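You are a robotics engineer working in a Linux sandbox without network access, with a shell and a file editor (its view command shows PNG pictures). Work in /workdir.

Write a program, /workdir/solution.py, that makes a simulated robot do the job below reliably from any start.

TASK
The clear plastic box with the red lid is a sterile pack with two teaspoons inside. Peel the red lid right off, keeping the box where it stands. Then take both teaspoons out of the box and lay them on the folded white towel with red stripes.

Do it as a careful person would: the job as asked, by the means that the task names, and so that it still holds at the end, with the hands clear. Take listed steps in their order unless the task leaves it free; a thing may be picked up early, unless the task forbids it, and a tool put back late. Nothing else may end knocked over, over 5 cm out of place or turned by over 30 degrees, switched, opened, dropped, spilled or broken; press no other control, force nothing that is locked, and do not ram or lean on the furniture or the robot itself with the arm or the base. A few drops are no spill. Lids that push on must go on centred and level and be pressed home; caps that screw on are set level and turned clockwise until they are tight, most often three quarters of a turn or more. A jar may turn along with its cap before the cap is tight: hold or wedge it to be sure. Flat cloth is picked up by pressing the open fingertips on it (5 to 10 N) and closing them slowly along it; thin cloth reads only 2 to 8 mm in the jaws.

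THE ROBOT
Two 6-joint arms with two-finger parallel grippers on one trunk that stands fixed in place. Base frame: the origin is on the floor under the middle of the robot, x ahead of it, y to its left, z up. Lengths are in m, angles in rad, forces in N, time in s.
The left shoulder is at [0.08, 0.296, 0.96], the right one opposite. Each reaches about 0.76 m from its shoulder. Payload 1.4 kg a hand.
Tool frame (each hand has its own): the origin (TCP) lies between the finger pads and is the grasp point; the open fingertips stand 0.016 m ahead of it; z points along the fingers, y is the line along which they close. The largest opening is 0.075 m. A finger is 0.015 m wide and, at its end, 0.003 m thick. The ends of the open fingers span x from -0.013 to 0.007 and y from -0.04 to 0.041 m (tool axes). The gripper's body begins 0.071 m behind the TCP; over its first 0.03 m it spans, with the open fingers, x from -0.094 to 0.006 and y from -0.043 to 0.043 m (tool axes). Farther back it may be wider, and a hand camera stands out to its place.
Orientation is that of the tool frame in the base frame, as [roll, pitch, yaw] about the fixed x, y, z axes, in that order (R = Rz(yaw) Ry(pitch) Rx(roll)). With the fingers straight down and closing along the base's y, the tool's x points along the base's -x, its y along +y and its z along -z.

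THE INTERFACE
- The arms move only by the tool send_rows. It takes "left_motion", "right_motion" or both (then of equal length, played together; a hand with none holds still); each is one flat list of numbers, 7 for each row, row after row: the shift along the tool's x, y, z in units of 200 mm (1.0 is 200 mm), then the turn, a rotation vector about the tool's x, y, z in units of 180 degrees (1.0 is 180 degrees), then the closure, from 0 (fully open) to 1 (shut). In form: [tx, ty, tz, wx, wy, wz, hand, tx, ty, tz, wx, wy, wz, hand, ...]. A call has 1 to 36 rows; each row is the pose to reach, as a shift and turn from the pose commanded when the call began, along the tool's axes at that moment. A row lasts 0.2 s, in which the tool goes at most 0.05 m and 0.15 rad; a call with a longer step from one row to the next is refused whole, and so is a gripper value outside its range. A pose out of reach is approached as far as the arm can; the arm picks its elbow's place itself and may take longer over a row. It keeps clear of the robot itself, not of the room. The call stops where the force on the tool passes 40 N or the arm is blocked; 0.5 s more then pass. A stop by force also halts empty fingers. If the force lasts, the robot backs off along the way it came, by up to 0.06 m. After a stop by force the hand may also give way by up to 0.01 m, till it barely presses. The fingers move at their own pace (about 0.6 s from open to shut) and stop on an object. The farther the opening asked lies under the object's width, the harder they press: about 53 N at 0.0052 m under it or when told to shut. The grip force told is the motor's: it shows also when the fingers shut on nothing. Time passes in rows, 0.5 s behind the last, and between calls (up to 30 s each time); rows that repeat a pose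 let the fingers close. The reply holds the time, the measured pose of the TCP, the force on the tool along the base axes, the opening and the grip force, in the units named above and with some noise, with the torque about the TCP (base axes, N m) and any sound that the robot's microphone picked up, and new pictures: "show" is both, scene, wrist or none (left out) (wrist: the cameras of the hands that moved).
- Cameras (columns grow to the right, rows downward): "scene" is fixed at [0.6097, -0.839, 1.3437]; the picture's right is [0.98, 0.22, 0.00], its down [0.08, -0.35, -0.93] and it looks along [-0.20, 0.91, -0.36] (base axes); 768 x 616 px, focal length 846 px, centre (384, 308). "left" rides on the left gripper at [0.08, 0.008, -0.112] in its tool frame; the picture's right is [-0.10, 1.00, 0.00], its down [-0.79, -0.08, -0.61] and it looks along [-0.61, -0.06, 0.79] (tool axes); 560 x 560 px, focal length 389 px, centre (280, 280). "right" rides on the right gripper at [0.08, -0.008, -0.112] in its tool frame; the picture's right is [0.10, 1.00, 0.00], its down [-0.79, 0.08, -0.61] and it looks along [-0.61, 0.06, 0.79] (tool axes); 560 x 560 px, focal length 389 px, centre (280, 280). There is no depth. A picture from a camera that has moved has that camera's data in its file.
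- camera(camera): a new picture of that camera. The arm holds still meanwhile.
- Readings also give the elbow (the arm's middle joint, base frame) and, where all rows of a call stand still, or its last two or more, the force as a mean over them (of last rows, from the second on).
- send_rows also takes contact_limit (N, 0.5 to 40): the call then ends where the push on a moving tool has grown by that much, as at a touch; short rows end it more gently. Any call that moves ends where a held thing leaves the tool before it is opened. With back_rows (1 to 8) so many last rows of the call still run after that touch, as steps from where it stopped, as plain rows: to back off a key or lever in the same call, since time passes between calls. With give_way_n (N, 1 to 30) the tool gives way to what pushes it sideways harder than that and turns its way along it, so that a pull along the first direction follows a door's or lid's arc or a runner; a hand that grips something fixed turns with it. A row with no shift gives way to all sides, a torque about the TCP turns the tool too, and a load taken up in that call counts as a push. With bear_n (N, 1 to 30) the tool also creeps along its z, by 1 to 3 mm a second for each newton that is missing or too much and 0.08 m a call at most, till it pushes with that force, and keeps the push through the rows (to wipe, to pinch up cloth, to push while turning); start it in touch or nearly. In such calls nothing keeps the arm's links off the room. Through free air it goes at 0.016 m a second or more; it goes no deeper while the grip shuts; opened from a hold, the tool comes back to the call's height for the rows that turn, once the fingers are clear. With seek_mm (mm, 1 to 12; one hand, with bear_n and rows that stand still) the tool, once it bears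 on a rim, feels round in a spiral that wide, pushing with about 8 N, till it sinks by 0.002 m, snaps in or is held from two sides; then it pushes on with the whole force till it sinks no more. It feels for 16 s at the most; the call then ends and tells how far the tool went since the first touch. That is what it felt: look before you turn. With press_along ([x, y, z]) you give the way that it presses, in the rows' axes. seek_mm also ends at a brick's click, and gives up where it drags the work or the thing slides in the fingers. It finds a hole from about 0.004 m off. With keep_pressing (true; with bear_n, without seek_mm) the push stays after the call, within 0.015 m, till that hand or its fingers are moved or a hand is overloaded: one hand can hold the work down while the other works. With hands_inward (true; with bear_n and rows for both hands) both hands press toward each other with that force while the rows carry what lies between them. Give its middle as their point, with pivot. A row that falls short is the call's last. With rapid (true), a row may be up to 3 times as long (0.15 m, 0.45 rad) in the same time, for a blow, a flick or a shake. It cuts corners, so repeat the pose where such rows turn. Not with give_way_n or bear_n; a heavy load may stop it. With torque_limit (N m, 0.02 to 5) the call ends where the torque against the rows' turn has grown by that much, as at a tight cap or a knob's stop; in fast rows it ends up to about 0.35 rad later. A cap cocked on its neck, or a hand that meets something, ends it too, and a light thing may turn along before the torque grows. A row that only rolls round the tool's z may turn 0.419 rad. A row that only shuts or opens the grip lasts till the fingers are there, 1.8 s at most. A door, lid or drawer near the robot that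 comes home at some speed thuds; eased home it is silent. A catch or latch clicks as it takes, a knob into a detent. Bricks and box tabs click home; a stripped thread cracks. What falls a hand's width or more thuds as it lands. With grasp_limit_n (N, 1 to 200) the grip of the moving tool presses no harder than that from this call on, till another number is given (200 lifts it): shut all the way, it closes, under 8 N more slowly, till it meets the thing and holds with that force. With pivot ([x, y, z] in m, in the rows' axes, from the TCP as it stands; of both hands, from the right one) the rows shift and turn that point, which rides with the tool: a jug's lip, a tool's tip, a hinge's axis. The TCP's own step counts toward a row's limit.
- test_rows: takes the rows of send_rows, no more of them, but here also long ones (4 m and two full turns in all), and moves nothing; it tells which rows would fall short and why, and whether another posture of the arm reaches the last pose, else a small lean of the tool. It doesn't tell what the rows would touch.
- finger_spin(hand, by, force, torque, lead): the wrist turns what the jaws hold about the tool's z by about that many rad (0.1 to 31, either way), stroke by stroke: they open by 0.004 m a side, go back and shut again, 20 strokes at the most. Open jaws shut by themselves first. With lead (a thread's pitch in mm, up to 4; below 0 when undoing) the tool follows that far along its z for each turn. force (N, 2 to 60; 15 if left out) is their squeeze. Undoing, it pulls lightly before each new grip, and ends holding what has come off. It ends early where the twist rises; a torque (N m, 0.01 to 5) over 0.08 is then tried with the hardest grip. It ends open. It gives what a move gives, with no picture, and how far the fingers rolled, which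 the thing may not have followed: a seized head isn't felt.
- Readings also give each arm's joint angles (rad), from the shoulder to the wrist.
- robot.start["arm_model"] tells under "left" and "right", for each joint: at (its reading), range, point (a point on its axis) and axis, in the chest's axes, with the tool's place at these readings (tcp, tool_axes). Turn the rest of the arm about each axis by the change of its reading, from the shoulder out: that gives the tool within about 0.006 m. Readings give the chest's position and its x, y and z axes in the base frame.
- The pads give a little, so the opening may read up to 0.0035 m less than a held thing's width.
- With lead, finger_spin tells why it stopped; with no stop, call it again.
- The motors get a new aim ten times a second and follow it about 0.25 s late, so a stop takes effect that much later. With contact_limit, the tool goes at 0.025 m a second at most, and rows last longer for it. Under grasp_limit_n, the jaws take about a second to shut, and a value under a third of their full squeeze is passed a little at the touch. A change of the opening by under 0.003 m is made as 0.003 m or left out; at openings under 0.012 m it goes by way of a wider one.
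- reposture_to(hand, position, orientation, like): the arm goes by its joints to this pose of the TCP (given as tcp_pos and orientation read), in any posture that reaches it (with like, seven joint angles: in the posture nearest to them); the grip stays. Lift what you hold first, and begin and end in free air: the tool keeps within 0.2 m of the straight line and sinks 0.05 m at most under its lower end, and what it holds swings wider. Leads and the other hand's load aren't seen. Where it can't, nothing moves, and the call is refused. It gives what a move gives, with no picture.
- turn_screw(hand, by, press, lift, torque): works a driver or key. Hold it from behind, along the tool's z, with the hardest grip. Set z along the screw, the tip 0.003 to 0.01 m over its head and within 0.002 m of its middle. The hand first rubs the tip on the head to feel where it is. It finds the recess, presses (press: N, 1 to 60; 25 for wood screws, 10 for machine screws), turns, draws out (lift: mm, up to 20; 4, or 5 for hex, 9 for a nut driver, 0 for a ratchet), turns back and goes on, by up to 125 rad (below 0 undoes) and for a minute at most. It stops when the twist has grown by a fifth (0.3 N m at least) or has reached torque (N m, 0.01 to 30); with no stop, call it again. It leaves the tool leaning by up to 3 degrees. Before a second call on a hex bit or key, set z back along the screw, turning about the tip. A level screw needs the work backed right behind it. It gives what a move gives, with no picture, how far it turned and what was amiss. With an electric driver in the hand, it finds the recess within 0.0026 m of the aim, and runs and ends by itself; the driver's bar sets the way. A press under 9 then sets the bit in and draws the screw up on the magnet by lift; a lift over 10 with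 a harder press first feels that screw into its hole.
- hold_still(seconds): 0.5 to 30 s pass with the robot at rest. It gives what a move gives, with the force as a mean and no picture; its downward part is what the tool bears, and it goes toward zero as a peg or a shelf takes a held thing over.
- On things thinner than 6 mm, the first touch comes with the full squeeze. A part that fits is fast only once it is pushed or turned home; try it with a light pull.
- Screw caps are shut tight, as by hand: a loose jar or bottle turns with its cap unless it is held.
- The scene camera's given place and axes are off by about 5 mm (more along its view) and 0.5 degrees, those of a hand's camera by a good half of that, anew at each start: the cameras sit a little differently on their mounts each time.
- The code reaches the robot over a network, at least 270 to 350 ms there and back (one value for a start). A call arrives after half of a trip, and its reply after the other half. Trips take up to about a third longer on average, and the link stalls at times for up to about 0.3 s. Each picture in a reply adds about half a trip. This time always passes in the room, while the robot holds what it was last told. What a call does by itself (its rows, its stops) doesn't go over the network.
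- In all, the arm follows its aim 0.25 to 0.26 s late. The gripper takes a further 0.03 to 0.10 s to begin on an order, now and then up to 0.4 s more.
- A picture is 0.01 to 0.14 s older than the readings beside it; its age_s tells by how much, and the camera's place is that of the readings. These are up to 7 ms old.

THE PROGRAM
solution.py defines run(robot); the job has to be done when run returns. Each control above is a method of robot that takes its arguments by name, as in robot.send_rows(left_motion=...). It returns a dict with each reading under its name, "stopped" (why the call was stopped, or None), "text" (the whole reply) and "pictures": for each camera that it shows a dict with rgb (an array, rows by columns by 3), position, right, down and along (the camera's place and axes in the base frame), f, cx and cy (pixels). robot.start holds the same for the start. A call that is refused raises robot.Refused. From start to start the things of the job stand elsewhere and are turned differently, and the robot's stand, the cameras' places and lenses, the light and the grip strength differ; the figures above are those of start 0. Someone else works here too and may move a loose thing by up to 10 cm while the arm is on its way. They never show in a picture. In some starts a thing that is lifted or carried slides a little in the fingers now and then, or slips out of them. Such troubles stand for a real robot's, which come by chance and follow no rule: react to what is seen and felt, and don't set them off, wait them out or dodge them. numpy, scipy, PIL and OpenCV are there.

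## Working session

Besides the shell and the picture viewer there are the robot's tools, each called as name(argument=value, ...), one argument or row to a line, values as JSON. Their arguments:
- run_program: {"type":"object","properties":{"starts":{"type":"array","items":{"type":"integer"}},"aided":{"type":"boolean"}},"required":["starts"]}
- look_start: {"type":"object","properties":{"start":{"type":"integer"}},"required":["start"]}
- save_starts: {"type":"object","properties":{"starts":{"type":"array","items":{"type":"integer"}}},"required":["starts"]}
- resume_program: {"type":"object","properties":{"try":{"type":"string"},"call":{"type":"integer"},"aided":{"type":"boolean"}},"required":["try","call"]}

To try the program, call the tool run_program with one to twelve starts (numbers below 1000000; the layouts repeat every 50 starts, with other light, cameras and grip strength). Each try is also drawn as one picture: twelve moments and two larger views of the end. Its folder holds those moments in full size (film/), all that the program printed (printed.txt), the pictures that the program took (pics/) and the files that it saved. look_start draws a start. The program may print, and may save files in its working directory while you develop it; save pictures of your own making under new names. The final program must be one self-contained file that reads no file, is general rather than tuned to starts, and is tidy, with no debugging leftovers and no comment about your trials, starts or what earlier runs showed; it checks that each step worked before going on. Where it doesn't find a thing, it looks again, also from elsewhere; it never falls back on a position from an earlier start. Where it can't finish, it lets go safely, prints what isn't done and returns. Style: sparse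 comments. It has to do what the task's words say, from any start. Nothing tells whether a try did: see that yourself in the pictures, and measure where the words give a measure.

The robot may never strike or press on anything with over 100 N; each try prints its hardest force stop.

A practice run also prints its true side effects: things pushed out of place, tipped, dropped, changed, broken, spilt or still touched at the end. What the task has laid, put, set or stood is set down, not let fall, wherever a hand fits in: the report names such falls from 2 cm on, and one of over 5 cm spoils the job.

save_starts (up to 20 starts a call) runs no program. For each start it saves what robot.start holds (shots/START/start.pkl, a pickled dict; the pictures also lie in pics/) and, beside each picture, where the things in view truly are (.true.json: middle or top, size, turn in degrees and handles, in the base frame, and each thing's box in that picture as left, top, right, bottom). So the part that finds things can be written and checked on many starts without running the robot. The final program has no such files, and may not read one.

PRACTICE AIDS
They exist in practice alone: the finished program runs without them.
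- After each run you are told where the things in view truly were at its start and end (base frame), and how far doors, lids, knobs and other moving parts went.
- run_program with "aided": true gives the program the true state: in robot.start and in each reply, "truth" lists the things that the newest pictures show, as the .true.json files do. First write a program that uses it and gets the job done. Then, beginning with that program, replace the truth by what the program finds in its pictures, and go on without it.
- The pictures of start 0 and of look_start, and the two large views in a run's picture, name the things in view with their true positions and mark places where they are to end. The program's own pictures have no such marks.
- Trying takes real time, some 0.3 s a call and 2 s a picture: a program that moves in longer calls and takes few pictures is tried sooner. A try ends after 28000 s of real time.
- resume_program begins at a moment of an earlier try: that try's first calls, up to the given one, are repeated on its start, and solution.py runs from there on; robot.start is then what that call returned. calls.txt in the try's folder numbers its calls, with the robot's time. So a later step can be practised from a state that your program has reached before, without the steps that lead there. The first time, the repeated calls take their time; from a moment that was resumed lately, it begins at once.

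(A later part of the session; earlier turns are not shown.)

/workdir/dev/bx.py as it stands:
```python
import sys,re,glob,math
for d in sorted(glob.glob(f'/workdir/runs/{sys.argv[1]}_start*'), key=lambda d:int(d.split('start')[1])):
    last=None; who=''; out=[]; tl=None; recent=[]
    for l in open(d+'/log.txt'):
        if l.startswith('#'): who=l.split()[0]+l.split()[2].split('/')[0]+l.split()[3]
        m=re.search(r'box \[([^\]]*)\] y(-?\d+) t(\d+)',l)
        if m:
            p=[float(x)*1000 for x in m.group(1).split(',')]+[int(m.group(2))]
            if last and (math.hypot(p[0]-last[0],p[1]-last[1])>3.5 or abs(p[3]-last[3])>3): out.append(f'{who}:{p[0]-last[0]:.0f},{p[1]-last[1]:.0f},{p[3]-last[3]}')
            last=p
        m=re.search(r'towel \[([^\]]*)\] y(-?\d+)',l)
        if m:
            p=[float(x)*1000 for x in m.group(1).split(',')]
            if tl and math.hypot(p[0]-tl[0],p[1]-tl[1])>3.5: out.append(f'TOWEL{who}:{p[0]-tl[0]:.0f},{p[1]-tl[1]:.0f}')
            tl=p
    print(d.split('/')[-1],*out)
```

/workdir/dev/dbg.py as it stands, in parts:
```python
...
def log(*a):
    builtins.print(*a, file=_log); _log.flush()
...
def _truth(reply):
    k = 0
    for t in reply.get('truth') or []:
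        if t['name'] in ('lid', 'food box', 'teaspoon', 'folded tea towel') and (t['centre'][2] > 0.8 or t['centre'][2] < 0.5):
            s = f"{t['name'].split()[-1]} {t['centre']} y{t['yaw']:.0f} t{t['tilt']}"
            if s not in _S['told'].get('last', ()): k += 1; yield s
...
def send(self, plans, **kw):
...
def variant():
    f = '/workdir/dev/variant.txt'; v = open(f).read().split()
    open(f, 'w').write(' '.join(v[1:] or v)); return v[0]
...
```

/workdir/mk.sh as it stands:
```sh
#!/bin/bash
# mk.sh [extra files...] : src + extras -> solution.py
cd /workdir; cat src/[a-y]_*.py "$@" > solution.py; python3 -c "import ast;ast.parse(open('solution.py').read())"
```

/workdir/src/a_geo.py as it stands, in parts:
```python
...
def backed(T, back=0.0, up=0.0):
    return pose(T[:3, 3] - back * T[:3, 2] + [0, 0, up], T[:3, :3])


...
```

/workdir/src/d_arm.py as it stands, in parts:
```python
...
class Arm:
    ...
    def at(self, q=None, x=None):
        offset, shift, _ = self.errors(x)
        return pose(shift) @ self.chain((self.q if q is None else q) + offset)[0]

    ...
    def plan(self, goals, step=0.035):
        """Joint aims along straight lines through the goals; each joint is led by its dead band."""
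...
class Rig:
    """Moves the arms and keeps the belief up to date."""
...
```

```bash
cd /workdir && python3 dev/sum.py 040 | sed 's/(left, 0, 54)/L/g; s/lay_lid.move:left//' | cut -c1-300; python3 dev/bx.py 040; cp solution.py old/sol_040.py
```

```text
040_start52 hold 70.0 pulls 7 tilt 4 free 67.9  |  | L 0.63 d=2,-2,-1; L 0.64 d=-1,-2,4 z28/49 z28/49 | END [ -4 -63 -31] z0924 [-28 -65 -17] z0924 | l:59,59 r:59,27F,25F l:53,22F r:52,47
040_start54 hold 69.9 pulls 6 tilt 4 free 72.9  |  | L 0.60 d=16,-2,-2; L 0.57 d=1,-1,2 z25/53 z26/51 | END [ 1 -57 -36] z0924 [-31 -63 -2] z0924 | l:64,60,39F r:60,30F,20F l:49,38F,17F r:57,47,30F
040_start55 hold 69.6 pulls 6 tilt 3 free 67.3  |  | L 0.56 d=1,-4,-2; L 0.55 d=-9,-4,2 z28/45 z27/45 | END [-21 -67 -24] z0924 [ -3 -45 -3] z0924 | l:60,56,27F r:57,30F,24F l:51,26F,24F r:53,53,48
040_start56 hold 68.4 pulls 6 tilt 2 free 69.5  |  | L 0.58 d=17,-1,-2; L 0.58 d=5,0,3 z27/53 z25/54 | END [ 2 -62 -33] z0924 [-23 -64 -5] z0924 | l:61,56,21F r:60,40F,29F l:47,36,27F r:58,55,25F
040_start57 hold 67.4 70.2 pulls 7 tilt 4 free 67.2  |  | L 0.54 d=16,1,-2; L 0.44 d=17,2,-1 z22/54 z24/54 | END [ -2 -58 -25] z0924 [-14 -56 -26] z0924 | l:57,52,17F r:50,29F,23F l:37,35,24F r:49,46
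040_start58 hold 68.0 70.6 pulls 6 tilt 2 free 67.9  |  | L 0.59 d=3,-3,-2; L 0.52 d=2,-4,4 z24/54 z23/53 | END [-23 -65 -10] z0924 [-12 -72 -27] z0924 | l:59,54,31F r:54,21F,21F l:41,38F,29F r:50,48,19F
040_start122 hold 70.8 pulls 6 tilt 2 free 71.4  |  | L 0.62 d=7,4,-1; L 0.51 d=1,4,3 z24/42 z28/41 | END [ 13 -57 -31] z0924 [ -1 -58 -17] z0924 | l:62,57,22F r:53,27F,25F l:44,32F,24F r:55,54,44
040_start127 hold 67.7 69.8 pulls 6 tilt 3 free 67.7  |  | L 0.57 d=10,-5,-1; L 0.41 d=0,-2,3 z24/35 z23/35 | END [-11 -52 -11] z0924 [ -7 -76 -13] z0924 | l:58,53,35F r:51,19F,13F l:41,38F,33F r:53,49
040_start52 TOWEL#54lay_lidR:-4,-2
040_start54 #43free_lidR:2,3,0 #44free_lidR:-4,-1,-1 #49open_handL:2,1,4
040_start55
040_start56 #43free_lidR:2,3,0 #44free_lidR:-5,-2,-1 TOWEL#54lay_lidR:-7,-1
040_start57
040_start58
040_start122
040_start127 #92take_spoonL:-2,-4,4
```

```bash
cd /workdir && awk '/lid_lies_aside/{f=1} f' runs/038_start50/log.txt | sed 's/ \[[0-9.]*\] / /; s/lid [^;]*;*//; s/towel \[[^;]*;*//; s/box [^;]*;*//; s/teaspoon/sp/g' | tr -s ' ' | grep -v "T: *$" | cut -c1-150 | sed -n '8,42p'
```

```text
 T: sp [0.502, 0.066, 0.911] y1 t18
#70 take_spoon/jaws L tip=[ 10.4 -19.1 9.2] dip=53 lead=[-2.5 0.7 -6.4] F=[ 0.8 -0.1 3.8] w=4.5 g=23 
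 T: sp [0.503, 0.091, 0.911] y1 t20; sp [0.503, 0.066, 0.911] y2 t19
 take ('left', 0, 54) refit 0.57 [ 1.1 1.6 -0.4] d=9,0,-4
#71 carry_spoon/move L tip=[ 10.2 -18.4 47.8] dip=53 lead=[0. 0. 0.] F=[ 0.3 -0.1 0.2] w=0.0 g=41 stopped in row 5 (left hand): the held thing left th
 T: sp [0.502, 0.091, 0.911] y1 t18; sp [0.502, 0.066, 0.912] y1 t20
 step lay_spoon False
#72 look_at/move L tip=[-63.2 18. 141.5] dip=64 lead=[-2.3 -1.8 8.4] F=[-1.6 1.4 -3.3] w=0.0 g=40 
 spoons left 0.57 [507.2 91.3] -3 d=5,0,-4 | 0.55 [505.7 65.9] -1 d=4,-0,-2 | 0.21 [689.3 186.9] -129 F 
#74 take_spoon/move L tip=[-58.4 2.6 98.4] dip=54 lead=[-1.7 0.6 1.3] F=[ 2.9 -2.3 2.6] w=18.0 g=0 
#76 take_spoon/move L tip=[ 5.4 8.4 42.3] dip=54 lead=[ 0.4 0.9 -1. ] F=[ 2.9 -1.9 1.8] w=18.0 g=0 
#77 take_spoon/move L tip=[ 7.2 6.3 13.1] dip=53 lead=[ -2.8 1.2 -10.1] F=[ 0.5 -0.4 1.3] w=18.0 g=0 
 T: sp [0.502, 0.092, 0.911] y0 t18; sp [0.502, 0.066, 0.911] y1 t19
#78 take_spoon/jaws L tip=[6. 7.4 9.2] dip=53 lead=[-0.7 -0.4 -4.9] F=[-3.3 2.7 -0.1] w=4.5 g=22 
 T: sp [0.503, 0.091, 0.911] y0 t21; sp [0.502, 0.066, 0.912] y1 t18
 take ('left', 0, 54) refit 0.59 [10.9 -0.5 0.3] d=15,-0,-3
#79 carry_spoon/move L tip=[ 5.5 7.8 79.6] dip=54 lead=[ 0.5 -1.2 2.5] F=[-6.1 3.7 -4.1] w=4.5 g=22 
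 T: sp [0.502, 0.091, 0.982] y0 t22; sp [0.502, 0.073, 0.911] y1 t13; 
#80 carry_spoon/move L tip=[ -45.7 -190.2 63.1] dip=51 lead=[-1.2 -3.9 -6.3] F=[-2.3 4.2 -1.2] w=4.5 g=22 
 T: sp [0.456, -0.095, 0.962] y-40 t17
 see_towel left True 0.46 [ 528. -114.] -29
#82 carry_spoon/move L tip=[ 5. -218.6 62.7] dip=44 lead=[ -0.7 3. -15.6] F=[-3.1 3.2 1. ] w=4.5 g=22 
 T: sp [0.511, -0.131, 0.962] y-40 t18
#83 carry_spoon/move L tip=[ -6.5 -209.7 -12.9] dip=52 lead=[ 4.4 -4.2 25.8] F=[ 8.7 -7.5 -0.8] w=4.5 g=22 
 T: sp [0.511, -0.13, 0.941] y-39 t17
#84 lay_spoon/jaws L tip=[ -0.7 -215.3 4.1] dip=50 lead=[-4. 3.9 -9.4] F=[ 6.2 -5.7 2. ] w=17.5 g=0 
 T: sp [0.511, -0.129, 0.924] y-39 t18
#85 lay_spoon/move L tip=[ 1.6 -214.2 91.5] dip=42 lead=[ -2.7 3.2 -26.1] F=[-1.8 1.9 -0.4] w=17.5 g=0 
 T: sp [0.51, -0.128, 0.924] y-39 t18; 
 step lay_spoon True
#86 park/move L tip=[-182. 293.2 156.3] dip=60 lead=[ 2.1 1.4 -0.1] F=[-2.5 -2.3 -3.3] w=17.5 g=0 
#87 look_at/move R tip=[ -49.5 -219.4 149.6] dip=68 lead=[ 0.8 0.8 -2.4] F=[-6.4 -2.5 -4.8] w=75.0 g=0 
 see_towel right True 0.67 [ 522. -124.] -29
 spoons right 0.59 [ 516.9 -131. ] -37 d=7,2,2 | 0.19 [ 587.4 -182.8] -132 F 
#89 park/move R tip=[-184.9 -457.7 158. ] dip=60 lead=[0.9 0.2 2.5] F=[3.4 0.8 1.4] w=75.0 g=0 
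```

```bash
cd /workdir && cat > dev/sab.py <<'E'


_V = variant(); log('VARIANT', _V)
_done = []
def _drop(self, arm, opening):
    _done.append(1); arm.opening = opening
    Rig.send(self, {arm: arm.plan([backed(arm.at(), 0.012 if opening > 0.02 else 0)], 0.006)})
    arm.opening = 0.0
    Rig.send(self, {arm: [arm.aim] * 3})
_move0 = Rig.move
def move(self, arm, *goals, step=0.035):
    who = [f.name for f in traceback.extract_stack()[-3:-1]]
    kind, part = _V.split(':'); part = float(part)
    if not _done:
        if kind == 'lid' and who[-1] == 'lay_lid' and len(goals) == 2 or kind == 'free' and who[-1] == 'free_lid' and step == 0.002 and arm.name == 'right' \
                or kind == 'spoon' and who[-1] == 'carry_spoon' and step == 0.025 or kind == 'bed' and who[-1] == 'carry_spoon' and step == 0.015:
            aims = arm.plan(goals, step); n = max(int(len(aims) * part), 1)
            Rig.send(self, {arm: aims[:n]})
            _drop(self, arm, 0.03 if kind in ('lid', 'free') else 0.015)
            return False
    return _move0(self, arm, *goals, step=step)
Rig.move = move
E
echo "free:0.6 lid:0.1 lid:0.35 lid:0.6" > dev/variant.txt; ./mk.sh dev/dbg.py dev/sab.py
```

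```text
(no output)
```

run_program(
  starts=[4,104,154,204],
  aided=true,
)

```text
start 4: the program ran to its end; ended at 233 s after 119 calls; force stops 0; side effects: none; picture: runs/041_start4/film.png
truly, at the start (base frame, m): food box middle [0.55, 0.13, 0.93], turned 0.0 degrees; teaspoon middle [0.55, 0.142, 0.912], turned 1.0 degrees; folded tea towel middle [0.514, -0.089, 0.908], turned 107.0 degrees; teaspoon middle [0.55, 0.118, 0.911], turned 1.0 degrees; lid middle [0.55, 0.13, 0.959], turned 0.0 degrees; cutlery drawer middle [0.623, 0.406, 0.726], slid to 0.0 (shut 0.0, open 0.42); turner middle [0.67, 0.233, 0.718], turned 0.0 degrees; cutlery tray middle [0.64, 0.49, 0.733], turned -90.0 degrees; wooden spoon middle [0.67, 0.295, 0.716], turned 0.0 degrees; mug middle [0.72, 0.315, 0.947], turned -150.0 degrees; spoon middle [0.607, 0.524, 0.721], turned 0.0 degrees; crockery cupboard door middle [0.427, -0.182, 0.475], turned to 0.0 degrees (shut 0.0, open 100.0)
truly, at the end (base frame, m): food box middle [0.548, 0.132, 0.93], turned -1.0 degrees; teaspoon middle [0.485, -0.103, 0.924], turned -41.0 degrees; folded tea towel middle [0.514, -0.089, 0.908], turned 107.0 degrees; teaspoon middle [0.506, -0.065, 0.924], turned -23.0 degrees; mug middle [0.72, 0.315, 0.947], turned -150.0 degrees
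truly, parts that move: cutlery drawer slides from 0 (shut) to 420 (open) mm: 0 at the start, 0 to 0 on the way, 0 at the end; crockery cupboard door turns from 0 (shut) to 100 (open) degrees: 0 at the start, 0 to 0 on the way, 0 at the end

start 104: the program ran to its end; ended at 164 s after 93 calls; force stops 0; side effects: none; picture: runs/041_start104/film.png
truly, at the start (base frame, m): food box middle [0.55, 0.13, 0.93], turned 0.0 degrees; teaspoon middle [0.55, 0.142, 0.912], turned 1.0 degrees; folded tea towel middle [0.514, -0.089, 0.908], turned 107.0 degrees; teaspoon middle [0.55, 0.118, 0.911], turned 1.0 degrees; lid middle [0.55, 0.13, 0.959], turned 0.0 degrees; cutlery drawer middle [0.623, 0.406, 0.726], slid to 0.0 (shut 0.0, open 0.42); mug middle [0.72, 0.315, 0.947], turned -150.0 degrees; crockery cupboard door middle [0.427, -0.182, 0.475], turned to 0.0 degrees (shut 0.0, open 100.0)
truly, at the end (base frame, m): food box middle [0.548, 0.131, 0.93], turned 0.0 degrees; teaspoon middle [0.548, 0.144, 0.911], turned 1.0 degrees; folded tea towel middle [0.514, -0.089, 0.908], turned 107.0 degrees; teaspoon middle [0.548, 0.118, 0.911], turned 1.0 degrees; lid middle [0.547, 0.133, 0.967], turned 1.0 degrees; mug middle [0.72, 0.315, 0.947], turned -150.0 degrees
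truly, parts that move: cutlery drawer slides from 0 (shut) to 420 (open) mm: 0 at the start, 0 to 0 on the way, 0 at the end; crockery cupboard door turns from 0 (shut) to 100 (open) degrees: 0 at the start, 0 to 0 on the way, 0 at the end
Not done: 2 of 2 teaspoons are not on the towel (the box with the red lid is not to be seen).

start 154: the program crashed; ended at 0 s after 0 calls; force stops 0; side effects: none; picture: runs/041_start154/film.png
truly, at the start (base frame, m): food box middle [0.55, 0.13, 0.93], turned 0.0 degrees; teaspoon middle [0.55, 0.142, 0.912], turned 1.0 degrees; folded tea towel middle [0.514, -0.089, 0.908], turned 107.0 degrees; teaspoon middle [0.55, 0.118, 0.911], turned 1.0 degrees; lid middle [0.55, 0.13, 0.959], turned 0.0 degrees; cutlery drawer middle [0.623, 0.406, 0.726], slid to 0.0 (shut 0.0, open 0.42); turner middle [0.67, 0.233, 0.718], turned 0.0 degrees; cutlery tray middle [0.64, 0.49, 0.733], turned -90.0 degrees; mug middle [0.72, 0.315, 0.947], turned -150.0 degrees; crockery cupboard door middle [0.427, -0.182, 0.475], turned to 0.0 degrees (shut 0.0, open 100.0)
truly, at the end (base frame, m): food box middle [0.55, 0.13, 0.93], turned 0.0 degrees; teaspoon middle [0.55, 0.142, 0.912], turned 1.0 degrees; folded tea towel middle [0.514, -0.089, 0.908], turned 107.0 degrees; teaspoon middle [0.55, 0.118, 0.911], turned 1.0 degrees; lid middle [0.55, 0.13, 0.959], turned 0.0 degrees; cutlery drawer middle [0.623, 0.406, 0.726], slid to 0.0 (shut 0.0, open 0.42); turner middle [0.67, 0.233, 0.718], turned 0.0 degrees; cutlery tray middle [0.64, 0.49, 0.733], turned -90.0 degrees; mug middle [0.72, 0.315, 0.947], turned -150.0 degrees; crockery cupboard door middle [0.427, -0.182, 0.475], turned to 0.0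 degrees (shut 0.0, open 100.0)
truly, parts that move: cutlery drawer slides from 0 (shut) to 420 (open) mm: 0 at the start, 0 to 0 on the way, 0 at the end; crockery cupboard door turns from 0 (shut) to 100 (open) degrees: 0 at the start, 0 to 0 on the way, 0 at the end
Traceback (most recent call last):
  File "solution.py", line 1268, in <module>
    _V = variant(); log('VARIANT', _V)
  File "solution.py", line 1240, in variant
    open(f, 'w').write(' '.join(v[1:] or v)); return v[0]
                                                     ~^^^
IndexError: list index out of range

start 204: the program ran to its end; ended at 181 s after 97 calls; force stops 0; side effects: none; picture: runs/041_start204/film.png
truly, at the start (base frame, m): food box middle [0.55, 0.13, 0.93], turned 0.0 degrees; teaspoon middle [0.55, 0.142, 0.912], turned 1.0 degrees; folded tea towel middle [0.514, -0.089, 0.908], turned 107.0 degrees; teaspoon middle [0.55, 0.118, 0.911], turned 1.0 degrees; lid middle [0.55, 0.13, 0.959], turned 0.0 degrees; cutlery drawer middle [0.623, 0.406, 0.726], slid to 0.0 (shut 0.0, open 0.42); turner middle [0.67, 0.233, 0.718], turned 0.0 degrees; cutlery tray middle [0.64, 0.49, 0.733], turned -90.0 degrees; mug middle [0.72, 0.315, 0.947], turned -150.0 degrees; crockery cupboard door middle [0.427, -0.182, 0.475], turned to 0.0 degrees (shut 0.0, open 100.0)
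truly, at the end (base frame, m): food box middle [0.551, 0.129, 0.93], turned -2.0 degrees; folded tea towel middle [0.514, -0.089, 0.908], turned 107.0 degrees; lid middle [0.55, 0.069, 0.942], turned -1.0 degrees; mug middle [0.72, 0.315, 0.947], turned -150.0 degrees
truly, parts that move: cutlery drawer slides from 0 (shut) to 420 (open) mm: 0 at the start, 0 to 0 on the way, 0 at the end; crockery cupboard door turns from 0 (shut) to 100 (open) degrees: 0 at the start, 0 to 0 on the way, 0 at the end
Not done: 2 of 2 teaspoons are not on the towel (the box with the red lid is not to be seen).
```

```bash
cd /workdir && for s in 4 104 204; do echo == $s; grep -E "VARIANT|step|see_lid|PRINT" runs/041_start$s/log.txt | sed 's/ off=.*//; s/box=.*//' | tr -s ' ' | awk '/pop_lid/{f=1} /VARIANT/||f' | tr '\n' ';' | sed 's/see_lid //g; s/share=//g; s/step //g' | cut -c1-900; echo; grep -o "lid \[[^;]*" runs/041_start$s/log.txt | uniq | tail -12 | head -8| tr '\n' ' '; echo; done; python3 -c "
from PIL import Image
ims=[Image.open(f'runs/041_start{s}/film.png').crop((60,600,580,1000)) for s in (104,204)]
W=Image.new('RGB',(1040,400))
for i,m in enumerate(ims): W.paste(m,(520*i,0))
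W.save('pics/m.png')"
```

```text
== 4
VARIANT lid:0.35; pop_lid True; free_lid True; lid_lies_aside True [532. -8.] -30; lay_spoon True; lay_spoon False; lay_spoon True;

lid [0.55, 0.132, 0.965] y-1 t5 lid [0.551, 0.132, 0.964] y-2 t5 lid [0.551, 0.132, 0.965] y-2 t3 lid [0.547, 0.127, 1.003] y-1 t11 lid [0.55, 0.127, 1.0] y-2 t2 lid [0.55, 0.127, 1.001] y-2 t2 lid [0.562, -0.004, 0.99] y-12 t5 lid [0.536, -0.008, 0.921] y-29 t7 
== 104
VARIANT free:0.6; pop_lid True; free_lid False; lid_lies_aside False [568. 108.] -23; scene False 0.92 chi=235.8 ; scene False 0.92 chi=235.5 ; left False 0.85 chi=170.9 ; left False 0.85 chi=170.9 ; left False 0.28 chi=170.9 ; left False 0.28 chi=170.9 ; right False 0.68 chi=84.9 ; right False 0.68 chi=84.9 ; left False 0.98 chi=182.2 ; left False 0.98 chi=182.2 ; left False 0.00 chi=182.2 ; left False 0.00 chi=182.2 ; right False 0.69 chi=294.9 ; right False 0.69 chi=294.9 ; right False 0.93 chi=305.9 ; right False 0.93 chi=305.9 ; left False 0.04 chi=305.9 ; left False 0.04 chi=305.9 ; left False 0.78 chi=91.8 ; left False 0.78 chi=91.8 ; left False 0.46 chi=61.9 ; left False 0.46 chi=61.9 ; right False 0.41 chi=61.9 ; right False 0.41 chi=61.9 ; right False 0.87 chi=381.0 ; right False 0.87 chi=381.0 ; left False 0.00 chi=381.0 ; left False 0.00 chi=381.0 ;PRINT Not done: 2 of 2 teas

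lid [0.55, 0.13, 0.959] y0 t0 lid [0.55, 0.13, 0.96] y0 t0 lid [0.551, 0.13, 0.96] y0 t0 lid [0.549, 0.131, 0.967] y0 t2 lid [0.551, 0.13, 0.962] y-1 t1 lid [0.551, 0.13, 0.962] y0 t1 lid [0.55, 0.129, 0.971] y-1 t11 lid [0.547, 0.126, 0.988] y0 t15 
== 204
VARIANT lid:0.1; pop_lid True; free_lid True; lid_lies_aside False [568. 72.] -7; scene False 1.00 chi=579.9 ; scene False 1.00 chi=583.8 ; left False 0.17 chi=583.8 ; left False 0.17 chi=583.8 ; left False 0.00 chi=583.8 ; left False 0.00 chi=583.8 ; right False 0.89 chi=2356.0 ; right False 0.89 chi=2356.0 ; left False 0.21 chi=2356.0 ; left False 0.21 chi=2356.0 ; left False 0.00 chi=2356.0 ; left False 0.00 chi=2356.0 ; right False 0.82 chi=1092.9 ; right False 0.82 chi=1092.9 ; right False 0.88 chi=4961.5 ; right False 0.88 chi=4961.5 ; left False 0.00 chi=4961.5 ; left False 0.00 chi=4961.5 ; left False 0.30 chi=4961.5 ; left False 0.30 chi=4961.5 ; left False 0.00 chi=4961.5 ; left False 0.00 chi=4961.5 ; right False 0.80 chi=1984.1 ; right False 0.80 chi=1984.1 ; right False 0.56 chi=420.7 ; right False 0.56 chi=420.7 ; left False 0.15 chi=420.7 ; left False 0.15 chi=420.7 ;PRINT

lid [0.55, 0.131, 0.96] y0 t2 lid [0.55, 0.13, 0.961] y-1 t2 lid [0.551, 0.13, 0.961] y-2 t3 lid [0.551, 0.13, 0.962] y-3 t4 lid [0.55, 0.13, 0.966] y-3 t6 lid [0.553, 0.129, 0.965] y-4 t6 lid [0.553, 0.13, 0.965] y-4 t6 lid [0.553, 0.13, 0.968] y-4 t4 
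```

View /workdir/pics/m.png

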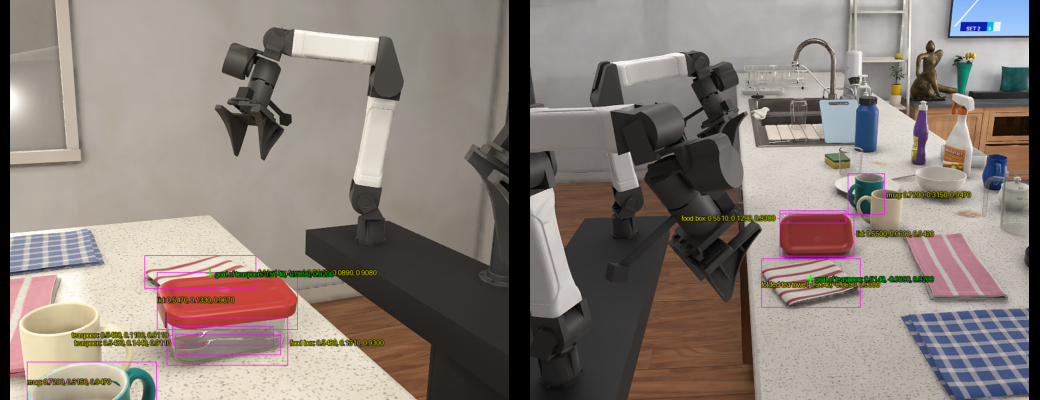

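```bash
cd /workdir; ls; wc -l src/*.py; cat mk.sh; cat src/a_geo.py src/b_vis.py
```

```text
dev
lg.sh
mk.sh
mont.py
old
pics
pp.sh
runs
shots
solution.py
src
start0
summ.py
   83 src/a_geo.py
  227 src/b_vis.py
  120 src/c_spoon.py
  254 src/d_arm.py
  263 src/e_job.py
  181 src/f_spoons.py
   15 src/g_run.py
 1143 total
#!/bin/bash
# mk.sh [extra files...] : src + extras -> solution.py
cd /workdir; cat src/[a-y]_*.py "$@" > solution.py; python3 -c "import ast;ast.parse(open('solution.py').read())"
"""Peel the lid off the sterile box and lay its two teaspoons on the striped towel."""
from itertools import product

import cv2
import numpy as np
from scipy.ndimage import gaussian_filter, map_coordinates
from scipy.optimize import least_squares
from scipy.spatial.transform import Rotation

COUNTER = 0.9
WORKPLACE = (0.55, 0.0)
OPEN = 0.075
TIP = 0.016


class Trouble(Exception):
    pass


# Geometry

def pose(p, R=np.eye(3)):
    T = np.eye(4)
    T[:3, :3], T[:3, 3] = R, p
    return T


def unit(v):
    return np.asarray(v, float) / np.linalg.norm(v)


def spin(w):
    return cv2.Rodrigues(np.asarray(w, float))[0]


def frame(z, x):
    z = unit(z)
    x = unit(x - z * np.dot(x, z))
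    return np.column_stack([x, np.cross(z, x), z])


def twist(A, B):
    """Shift and turn from pose A to pose B."""
    return np.r_[B[:3, 3] - A[:3, 3], Rotation.from_matrix(B[:3, :3] @ A[:3, :3].T).as_rotvec()]


def motion(d):
    return pose(d[:3], spin(d[3:]))


def carry(T, points):
    return np.asarray(points) @ T[:3, :3].T + T[:3, 3]


def place(x, y, yaw=0.0):
    return pose([x, y, COUNTER], spin([0, 0, yaw]))


def yaw_of(T):
    return np.arctan2(T[1, 0], T[0, 0])


def wrapped(angle):
    return (angle + np.pi) % (2 * np.pi) - np.pi


def facing(yaw, dip, roll=0.0):
    """Tool axes for fingers that point along yaw, dipped and rolled (degrees); unrolled, the jaws close level."""
    level = frame([1, 0, 0], [0, 0, -1])
    yaw, dip, roll = np.radians([yaw, dip, roll])
    return spin([0, 0, yaw]) @ spin([0, dip, 0]) @ spin([roll, 0, 0]) @ level


def tips_at(point, R):
    return pose(point - TIP * R[:, 2], R)


def backed(T, back=0.0, up=0.0):
    return pose(T[:3, 3] - back * T[:3, 2] + [0, 0, up], T[:3, :3])


def raised(T, z):
    return backed(T, up=max(z - T[2, 3], 0))


# Pictures

def project(pic, C, points):
    Q = (points - C[:3, 3]) @ C[:3, :3]
    return Q[:, :2] / np.maximum(Q[:, 2:], 0.01) * pic['f'] + [pic['cx'] - 0.5, pic['cy'] - 0.5]


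def redness(rgb):
    r, g, b = cv2.split(cv2.GaussianBlur(rgb.astype(np.float32), (0, 0), 0.7))
    return (r - np.maximum(g, b) - 0.7 * np.maximum(g - b, 0)) / (r + 12)


class TopView:
    """A level grid at height z round a point, onto which pictures are laid."""

    def __init__(self, middle, half, z, cell):
        self.cell = cell
        xs, ys = (m + np.arange(-h, h, cell) for m, h in zip(middle, half))
        self.xy = np.dstack(np.meshgrid(xs, ys))
        self.points = np.column_stack([self.xy.reshape(-1, 2), np.full(xs.size * ys.size, z)])

    def lay(self, pic, C, image):
        uv = project(pic, C, self.points).astype(np.float32).reshape(self.xy.shape)
        return cv2.remap(image, uv[..., 0], uv[..., 1], cv2.INTER_LINEAR)

    def match(self, image, pattern, radius, yaws):
        """Best score and place of a pattern, given as weights over a thing's own x and y."""
        n = int(radius / self.cell)
        X, Y = np.meshgrid(*[np.arange(-n, n + 1) * self.cell] * 2)
        best = (-np.inf, None)
        for yaw in yaws:
            c, s = np.cos(yaw), np.sin(yaw)
            weights = pattern(c * X + s * Y, c * Y - s * X).astype(np.float32)
            _, score, _, (i, j) = cv2.minMaxLoc(cv2.filter2D(image, -1, weights, borderType=cv2.BORDER_CONSTANT))
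            if score > best[0]:
                best = (score, place(*self.xy[j, i], yaw))
        return best


def rounded(x, y, a, b, r):
    """Signed distance from a rounded rectangle."""
    dx, dy = np.abs(x) - a + r, np.abs(y) - b + r
    return np.hypot(np.maximum(dx, 0), np.maximum(dy, 0)) + np.minimum(np.maximum(dx, dy), 0) - r


def outside(T, shape, xy):
    """Signed distance of points from the outline of a thing that lies at T."""
    return rounded(*np.moveaxis((xy - T[:2, 3]) @ T[:2, :2], -1, 0), *shape)


def red_mask(pic):
    return np.clip((redness(pic['rgb']) - 0.15) / 0.25, 0, 1)


# The lid and its box

BOX, BOX_FLOOR, BOX_TOP = (0.081, 0.045, 0.026), 0.004, 0.061
LID = (0.0845, 0.0486, 0.030)
LID_TABS, LID_LOW, LID_TOP = 0.0409, 0.0508, 0.068
LID_MIDDLE = pose([0, 0, 0.06])


def lid_parts():
    a, b, r = LID
    t = np.concatenate([np.linspace(k, k + 1, 7) for k in range(4)]) * np.pi / 2
    corners = np.repeat([(1, 1), (-1, 1), (-1, -1), (1, -1)], 7, axis=0) * [a - r, b - r]
    body = np.vstack([np.column_stack([corners + (r - inset) * np.column_stack([np.cos(t), np.sin(t)]), np.full(28, z)])
                      for inset, z in ((0, LID_LOW), (0, 0.065), (0.0014, 0.0671), (0.0045, LID_TOP))])
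    tab = np.array([(x, y, z) for x in (0.0828, 0.0843) for y in (-0.0247, 0.0247) for z in (LID_TABS, 0.065)])
    return [body, tab, tab * [-1, 1, 1]]


def lid_pattern(x, y):
    d = rounded(x, y, *LID)
    inside, ring = d < -0.004, (d > 0.008) & (d < 0.03)
    return inside / inside.sum() - ring / ring.sum()


def spot_lid(pic, C, top=COUNTER + LID_TOP):
    views = [TopView(WORKPLACE, (0.35, 0.7), z, 0.004) for z in (top - 0.002, top - 0.016)]
    red = np.minimum(*[view.lay(pic, C, red_mask(pic)) for view in views])
    score, T = views[0].match(red, lid_pattern, 0.12, np.radians(np.arange(-90, 90, 7.5)))
    return T if score > 0.45 else None


def aim_at_lid(pic, C):
    """Turn the camera till the lid's expected silhouette covers the red patch that is most like it."""
    uv = project(pic, C, lid_parts()[0])
    corner, size = uv.min(0) - 16, np.ptp(uv, axis=0) + 32
    if size.max() > 1000:
        return C
    shape = np.zeros((size[::-1] / 2).astype(int), np.float32)
    cv2.fillConvexPoly(shape, cv2.convexHull(((uv - corner) / 2).astype(np.int32)), 1)
    ring = cv2.dilate(shape, np.ones((13, 13))) - shape
    red = cv2.resize(red_mask(pic), None, fx=0.5, fy=0.5, interpolation=cv2.INTER_AREA)
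    score = cv2.filter2D(red, -1, shape / shape.sum() - ring / ring.sum(), borderType=cv2.BORDER_CONSTANT)
    expected, found = (unit([u - pic['cx'], v - pic['cy'], pic['f']])
                       for u, v in (corner + size / 2, 2 * np.array(cv2.minMaxLoc(score)[3])))
    return C @ pose([0, 0, 0], spin(np.cross(found, expected)))


def lid_outline(pic, C):
    """Points on the lid's silhouette, with their outward normals in the picture."""
    hulls = []
    for P in lid_parts():
        uv = project(pic, C, P).astype(np.float32)
        k = cv2.convexHull(uv, returnPoints=False)[:, 0]
        hulls.append((P[k], uv[k]))
    points, normals = [], []
    for P, uv in hulls:
        d = np.roll(uv, -1, 0) - uv
        length = np.linalg.norm(d, axis=1)
        run = np.r_[0, np.cumsum(length)]
        s = np.arange(2, min(run[-1], 4000), 4.0)
        i = np.searchsorted(run, s, 'right') - 1
        t = ((s - run[i]) / length[i])[:, None]
        X = P[i] * (1 - t) + np.roll(P, -1, 0)[i] * t
        q = project(pic, C, X)
        n = np.column_stack([d[i, 1], -d[i, 0]]) / length[i, None]
        n *= np.sign(((q - uv.mean(0)) * n).sum(1))[:, None]
        keep = np.array([all(cv2.pointPolygonTest(other, (float(u), float(v)), False) < 0
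                             for _, other in hulls if other is not uv) for u, v in q + 1.5 * n], bool)
        points.append(X[keep])
        normals.append(n[keep])
    return np.vstack(points), np.vstack(normals)


def red_edges(red, contrast, q, n, reach):
    """Where the red ends along each normal, and whether such an edge was found."""
    s = np.arange(-reach - 2, reach + 2.01, 0.5)
    xy = q[:, None] + s[None, :, None] * n[:, None]
    v, d = (map_coordinates(image, [xy[..., 1], xy[..., 0]], order=1, cval=np.nan) for image in (red, contrast))
    drop = np.nan_to_num(v[:, :-8] - v[:, 8:]) * (v[:, :-8] > 0.22) * (v[:, 8:] < 0.3)
    rows, k = np.arange(len(q)), np.argmax(drop * (1 - 0.5 * (s[4:-4] / reach) ** 2), 1)
    w = d[rows[:, None], k[:, None] + np.arange(9)]
    step = w[:, 0] - w[:, -1]
    part = np.clip((w - w[:, -1:]) / np.maximum(step, 1)[:, None], 0, 1)
    offset = np.nan_to_num(s[k] + 0.5 * (part.sum(1) - 0.5))
    return q + offset[:, None] * n, (drop[rows, k] > 0.18) & (step > 12)


def fit_lid(pic, guess):
    """The share of the outline that fits, the camera's pose in the box's frame and its covariance."""
    rgb = pic['rgb'].astype(np.float32)
    red, contrast = redness(rgb), cv2.GaussianBlur(rgb[..., 0] - rgb[..., 1], (0, 0), 0.7)
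    spread, y = np.array([0.02] * 3 + [0.06] * 3), np.zeros(6)

    def camera(y):
        return LID_MIDDLE @ motion(y * spread) @ np.linalg.inv(LID_MIDDLE) @ guess

    for reach in (16, 11, 7, 4, 3, 3):
        X, n = lid_outline(pic, camera(y))
        edge, found = red_edges(red, contrast, project(pic, camera(y), X), n, reach)
        if found.sum() < 20:
            return 0.0, None, None

        def misfit(y):
            return np.r_[((project(pic, camera(y), X[found]) - edge[found]) * n[found]).sum(1), y]

        fit = least_squares(misfit, y, loss='cauchy', f_scale=max(0.6, reach / 5), max_nfev=15)
        y = fit.x
    J = fit.jac[:-6] / spread
    information = J.T @ J * 60 / found.sum() + np.diag(0.1 / spread ** 2)
    return (np.abs(fit.fun[:-6]) < 1.2).sum() / len(X), camera(y), np.linalg.inv(information)


# The towel

TOWEL = (0.079, 0.082, 0.002)
TOWEL_TOP = 0.017


def towel_pattern(x, y):
    wave = np.cos(2 * np.pi * x / 0.0328) * (np.abs(y) < 0.076)
    stripes, gaps = np.maximum(wave - 0.4, 0) * (np.abs(x) < 0.08), np.maximum(-wave, 0) * (np.abs(x) < 0.066)
    return stripes / stripes.sum() - gaps / gaps.sum()


def spot_towel(pic, C):
    red, z = red_mask(pic), COUNTER + TOWEL_TOP
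    view = TopView(WORKPLACE, (0.3, 0.65), z, 0.004)
    _, T = view.match(view.lay(pic, C, red), towel_pattern, 0.14, np.radians(np.arange(-90, 90, 5)))
    view = TopView(T[:2, 3], (0.15, 0.15), z, 0.002)
    return view.match(view.lay(pic, C, red), towel_pattern, 0.14, yaw_of(T) + np.radians(np.arange(-4, 5)))


# The open fingertips in the left hand's picture; the right one's is its mirror image

FINGERTIPS = [
    ((0.004, -0.040, 0.008), [(179.6, 239.8), (174.3, 238.4), (171.1, 240.4), (141.8, 281.4), (136.8, 286.9),
                              (117.4, 305.4), (187.3, 305.4), (186.2, 262.4)]),
    ((0.004, 0.040, 0.008), [(380.4, 222.8), (378.3, 247.2), (382.6, 285.4), (434.4, 285.4), (434.4, 271.8),
                             (417.9, 257.8), (388.1, 222.1), (384.3, 220.9)])]


def fingertip_shifts(pic, side):
    """For each fingertip that stands out clearly: its place on the tool and how far it is off in the picture."""
    def peak(a, b, c):
        return 0.5 * (a - c) / min(a - 2 * b + c, -1e-6)

    grey = np.log(pic['rgb'][:, ::side, 0].astype(np.float32) + 8)
    for point, outline in FINGERTIPS:
        outline = np.array(outline)
        u, v = outline[np.argmin(outline[:, 1])].astype(int) - [35, 12]
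        shape = np.ones((56 * 8, 70 * 8), np.float32)
        cv2.fillPoly(shape, [np.round((outline - [u, v] + 0.5) * 8 - 0.5).astype(np.int32)], 0)
        shape = cv2.GaussianBlur(cv2.resize(shape, (70, 56), interpolation=cv2.INTER_AREA), (0, 0), 0.8)
        score = cv2.matchTemplate(grey[v - 25:v + 81, u - 25:u + 95], shape, cv2.TM_CCOEFF_NORMED)
        j, i = np.array(np.unravel_index(score[1:-1, 1:-1].argmax(), (49, 49))) + 1
        if score[j, i] > 0.85:
            shift = [side * (i - 25 + peak(*score[j, i - 1:i + 2])), j - 25 + peak(*score[j - 1:j + 2, i])]
            yield np.array([point]) * [1, side, 1], np.array(shift)


# The counter

def bare_counter(view, pic, C):
    """Where the picture shows the counter's own pale colour."""
    rgb = cv2.medianBlur(view.lay(pic, C, pic['rgb']), 5).astype(np.float32) + 4
    light, tint = rgb.mean(2), np.log(rgb[..., ::2] / rgb[..., 1:2])
    near = (light > 60) & (np.linalg.norm(view.xy - C[:2, 3], axis=2) < 0.45)
    if not near.any():
        return near
    pale = near & (light >= np.median(light[near]))
    return (light > 0.6 * np.median(light[pale])) & (np.abs(tint - np.median(tint[pale], 0)).max(2) < 0.07)
```

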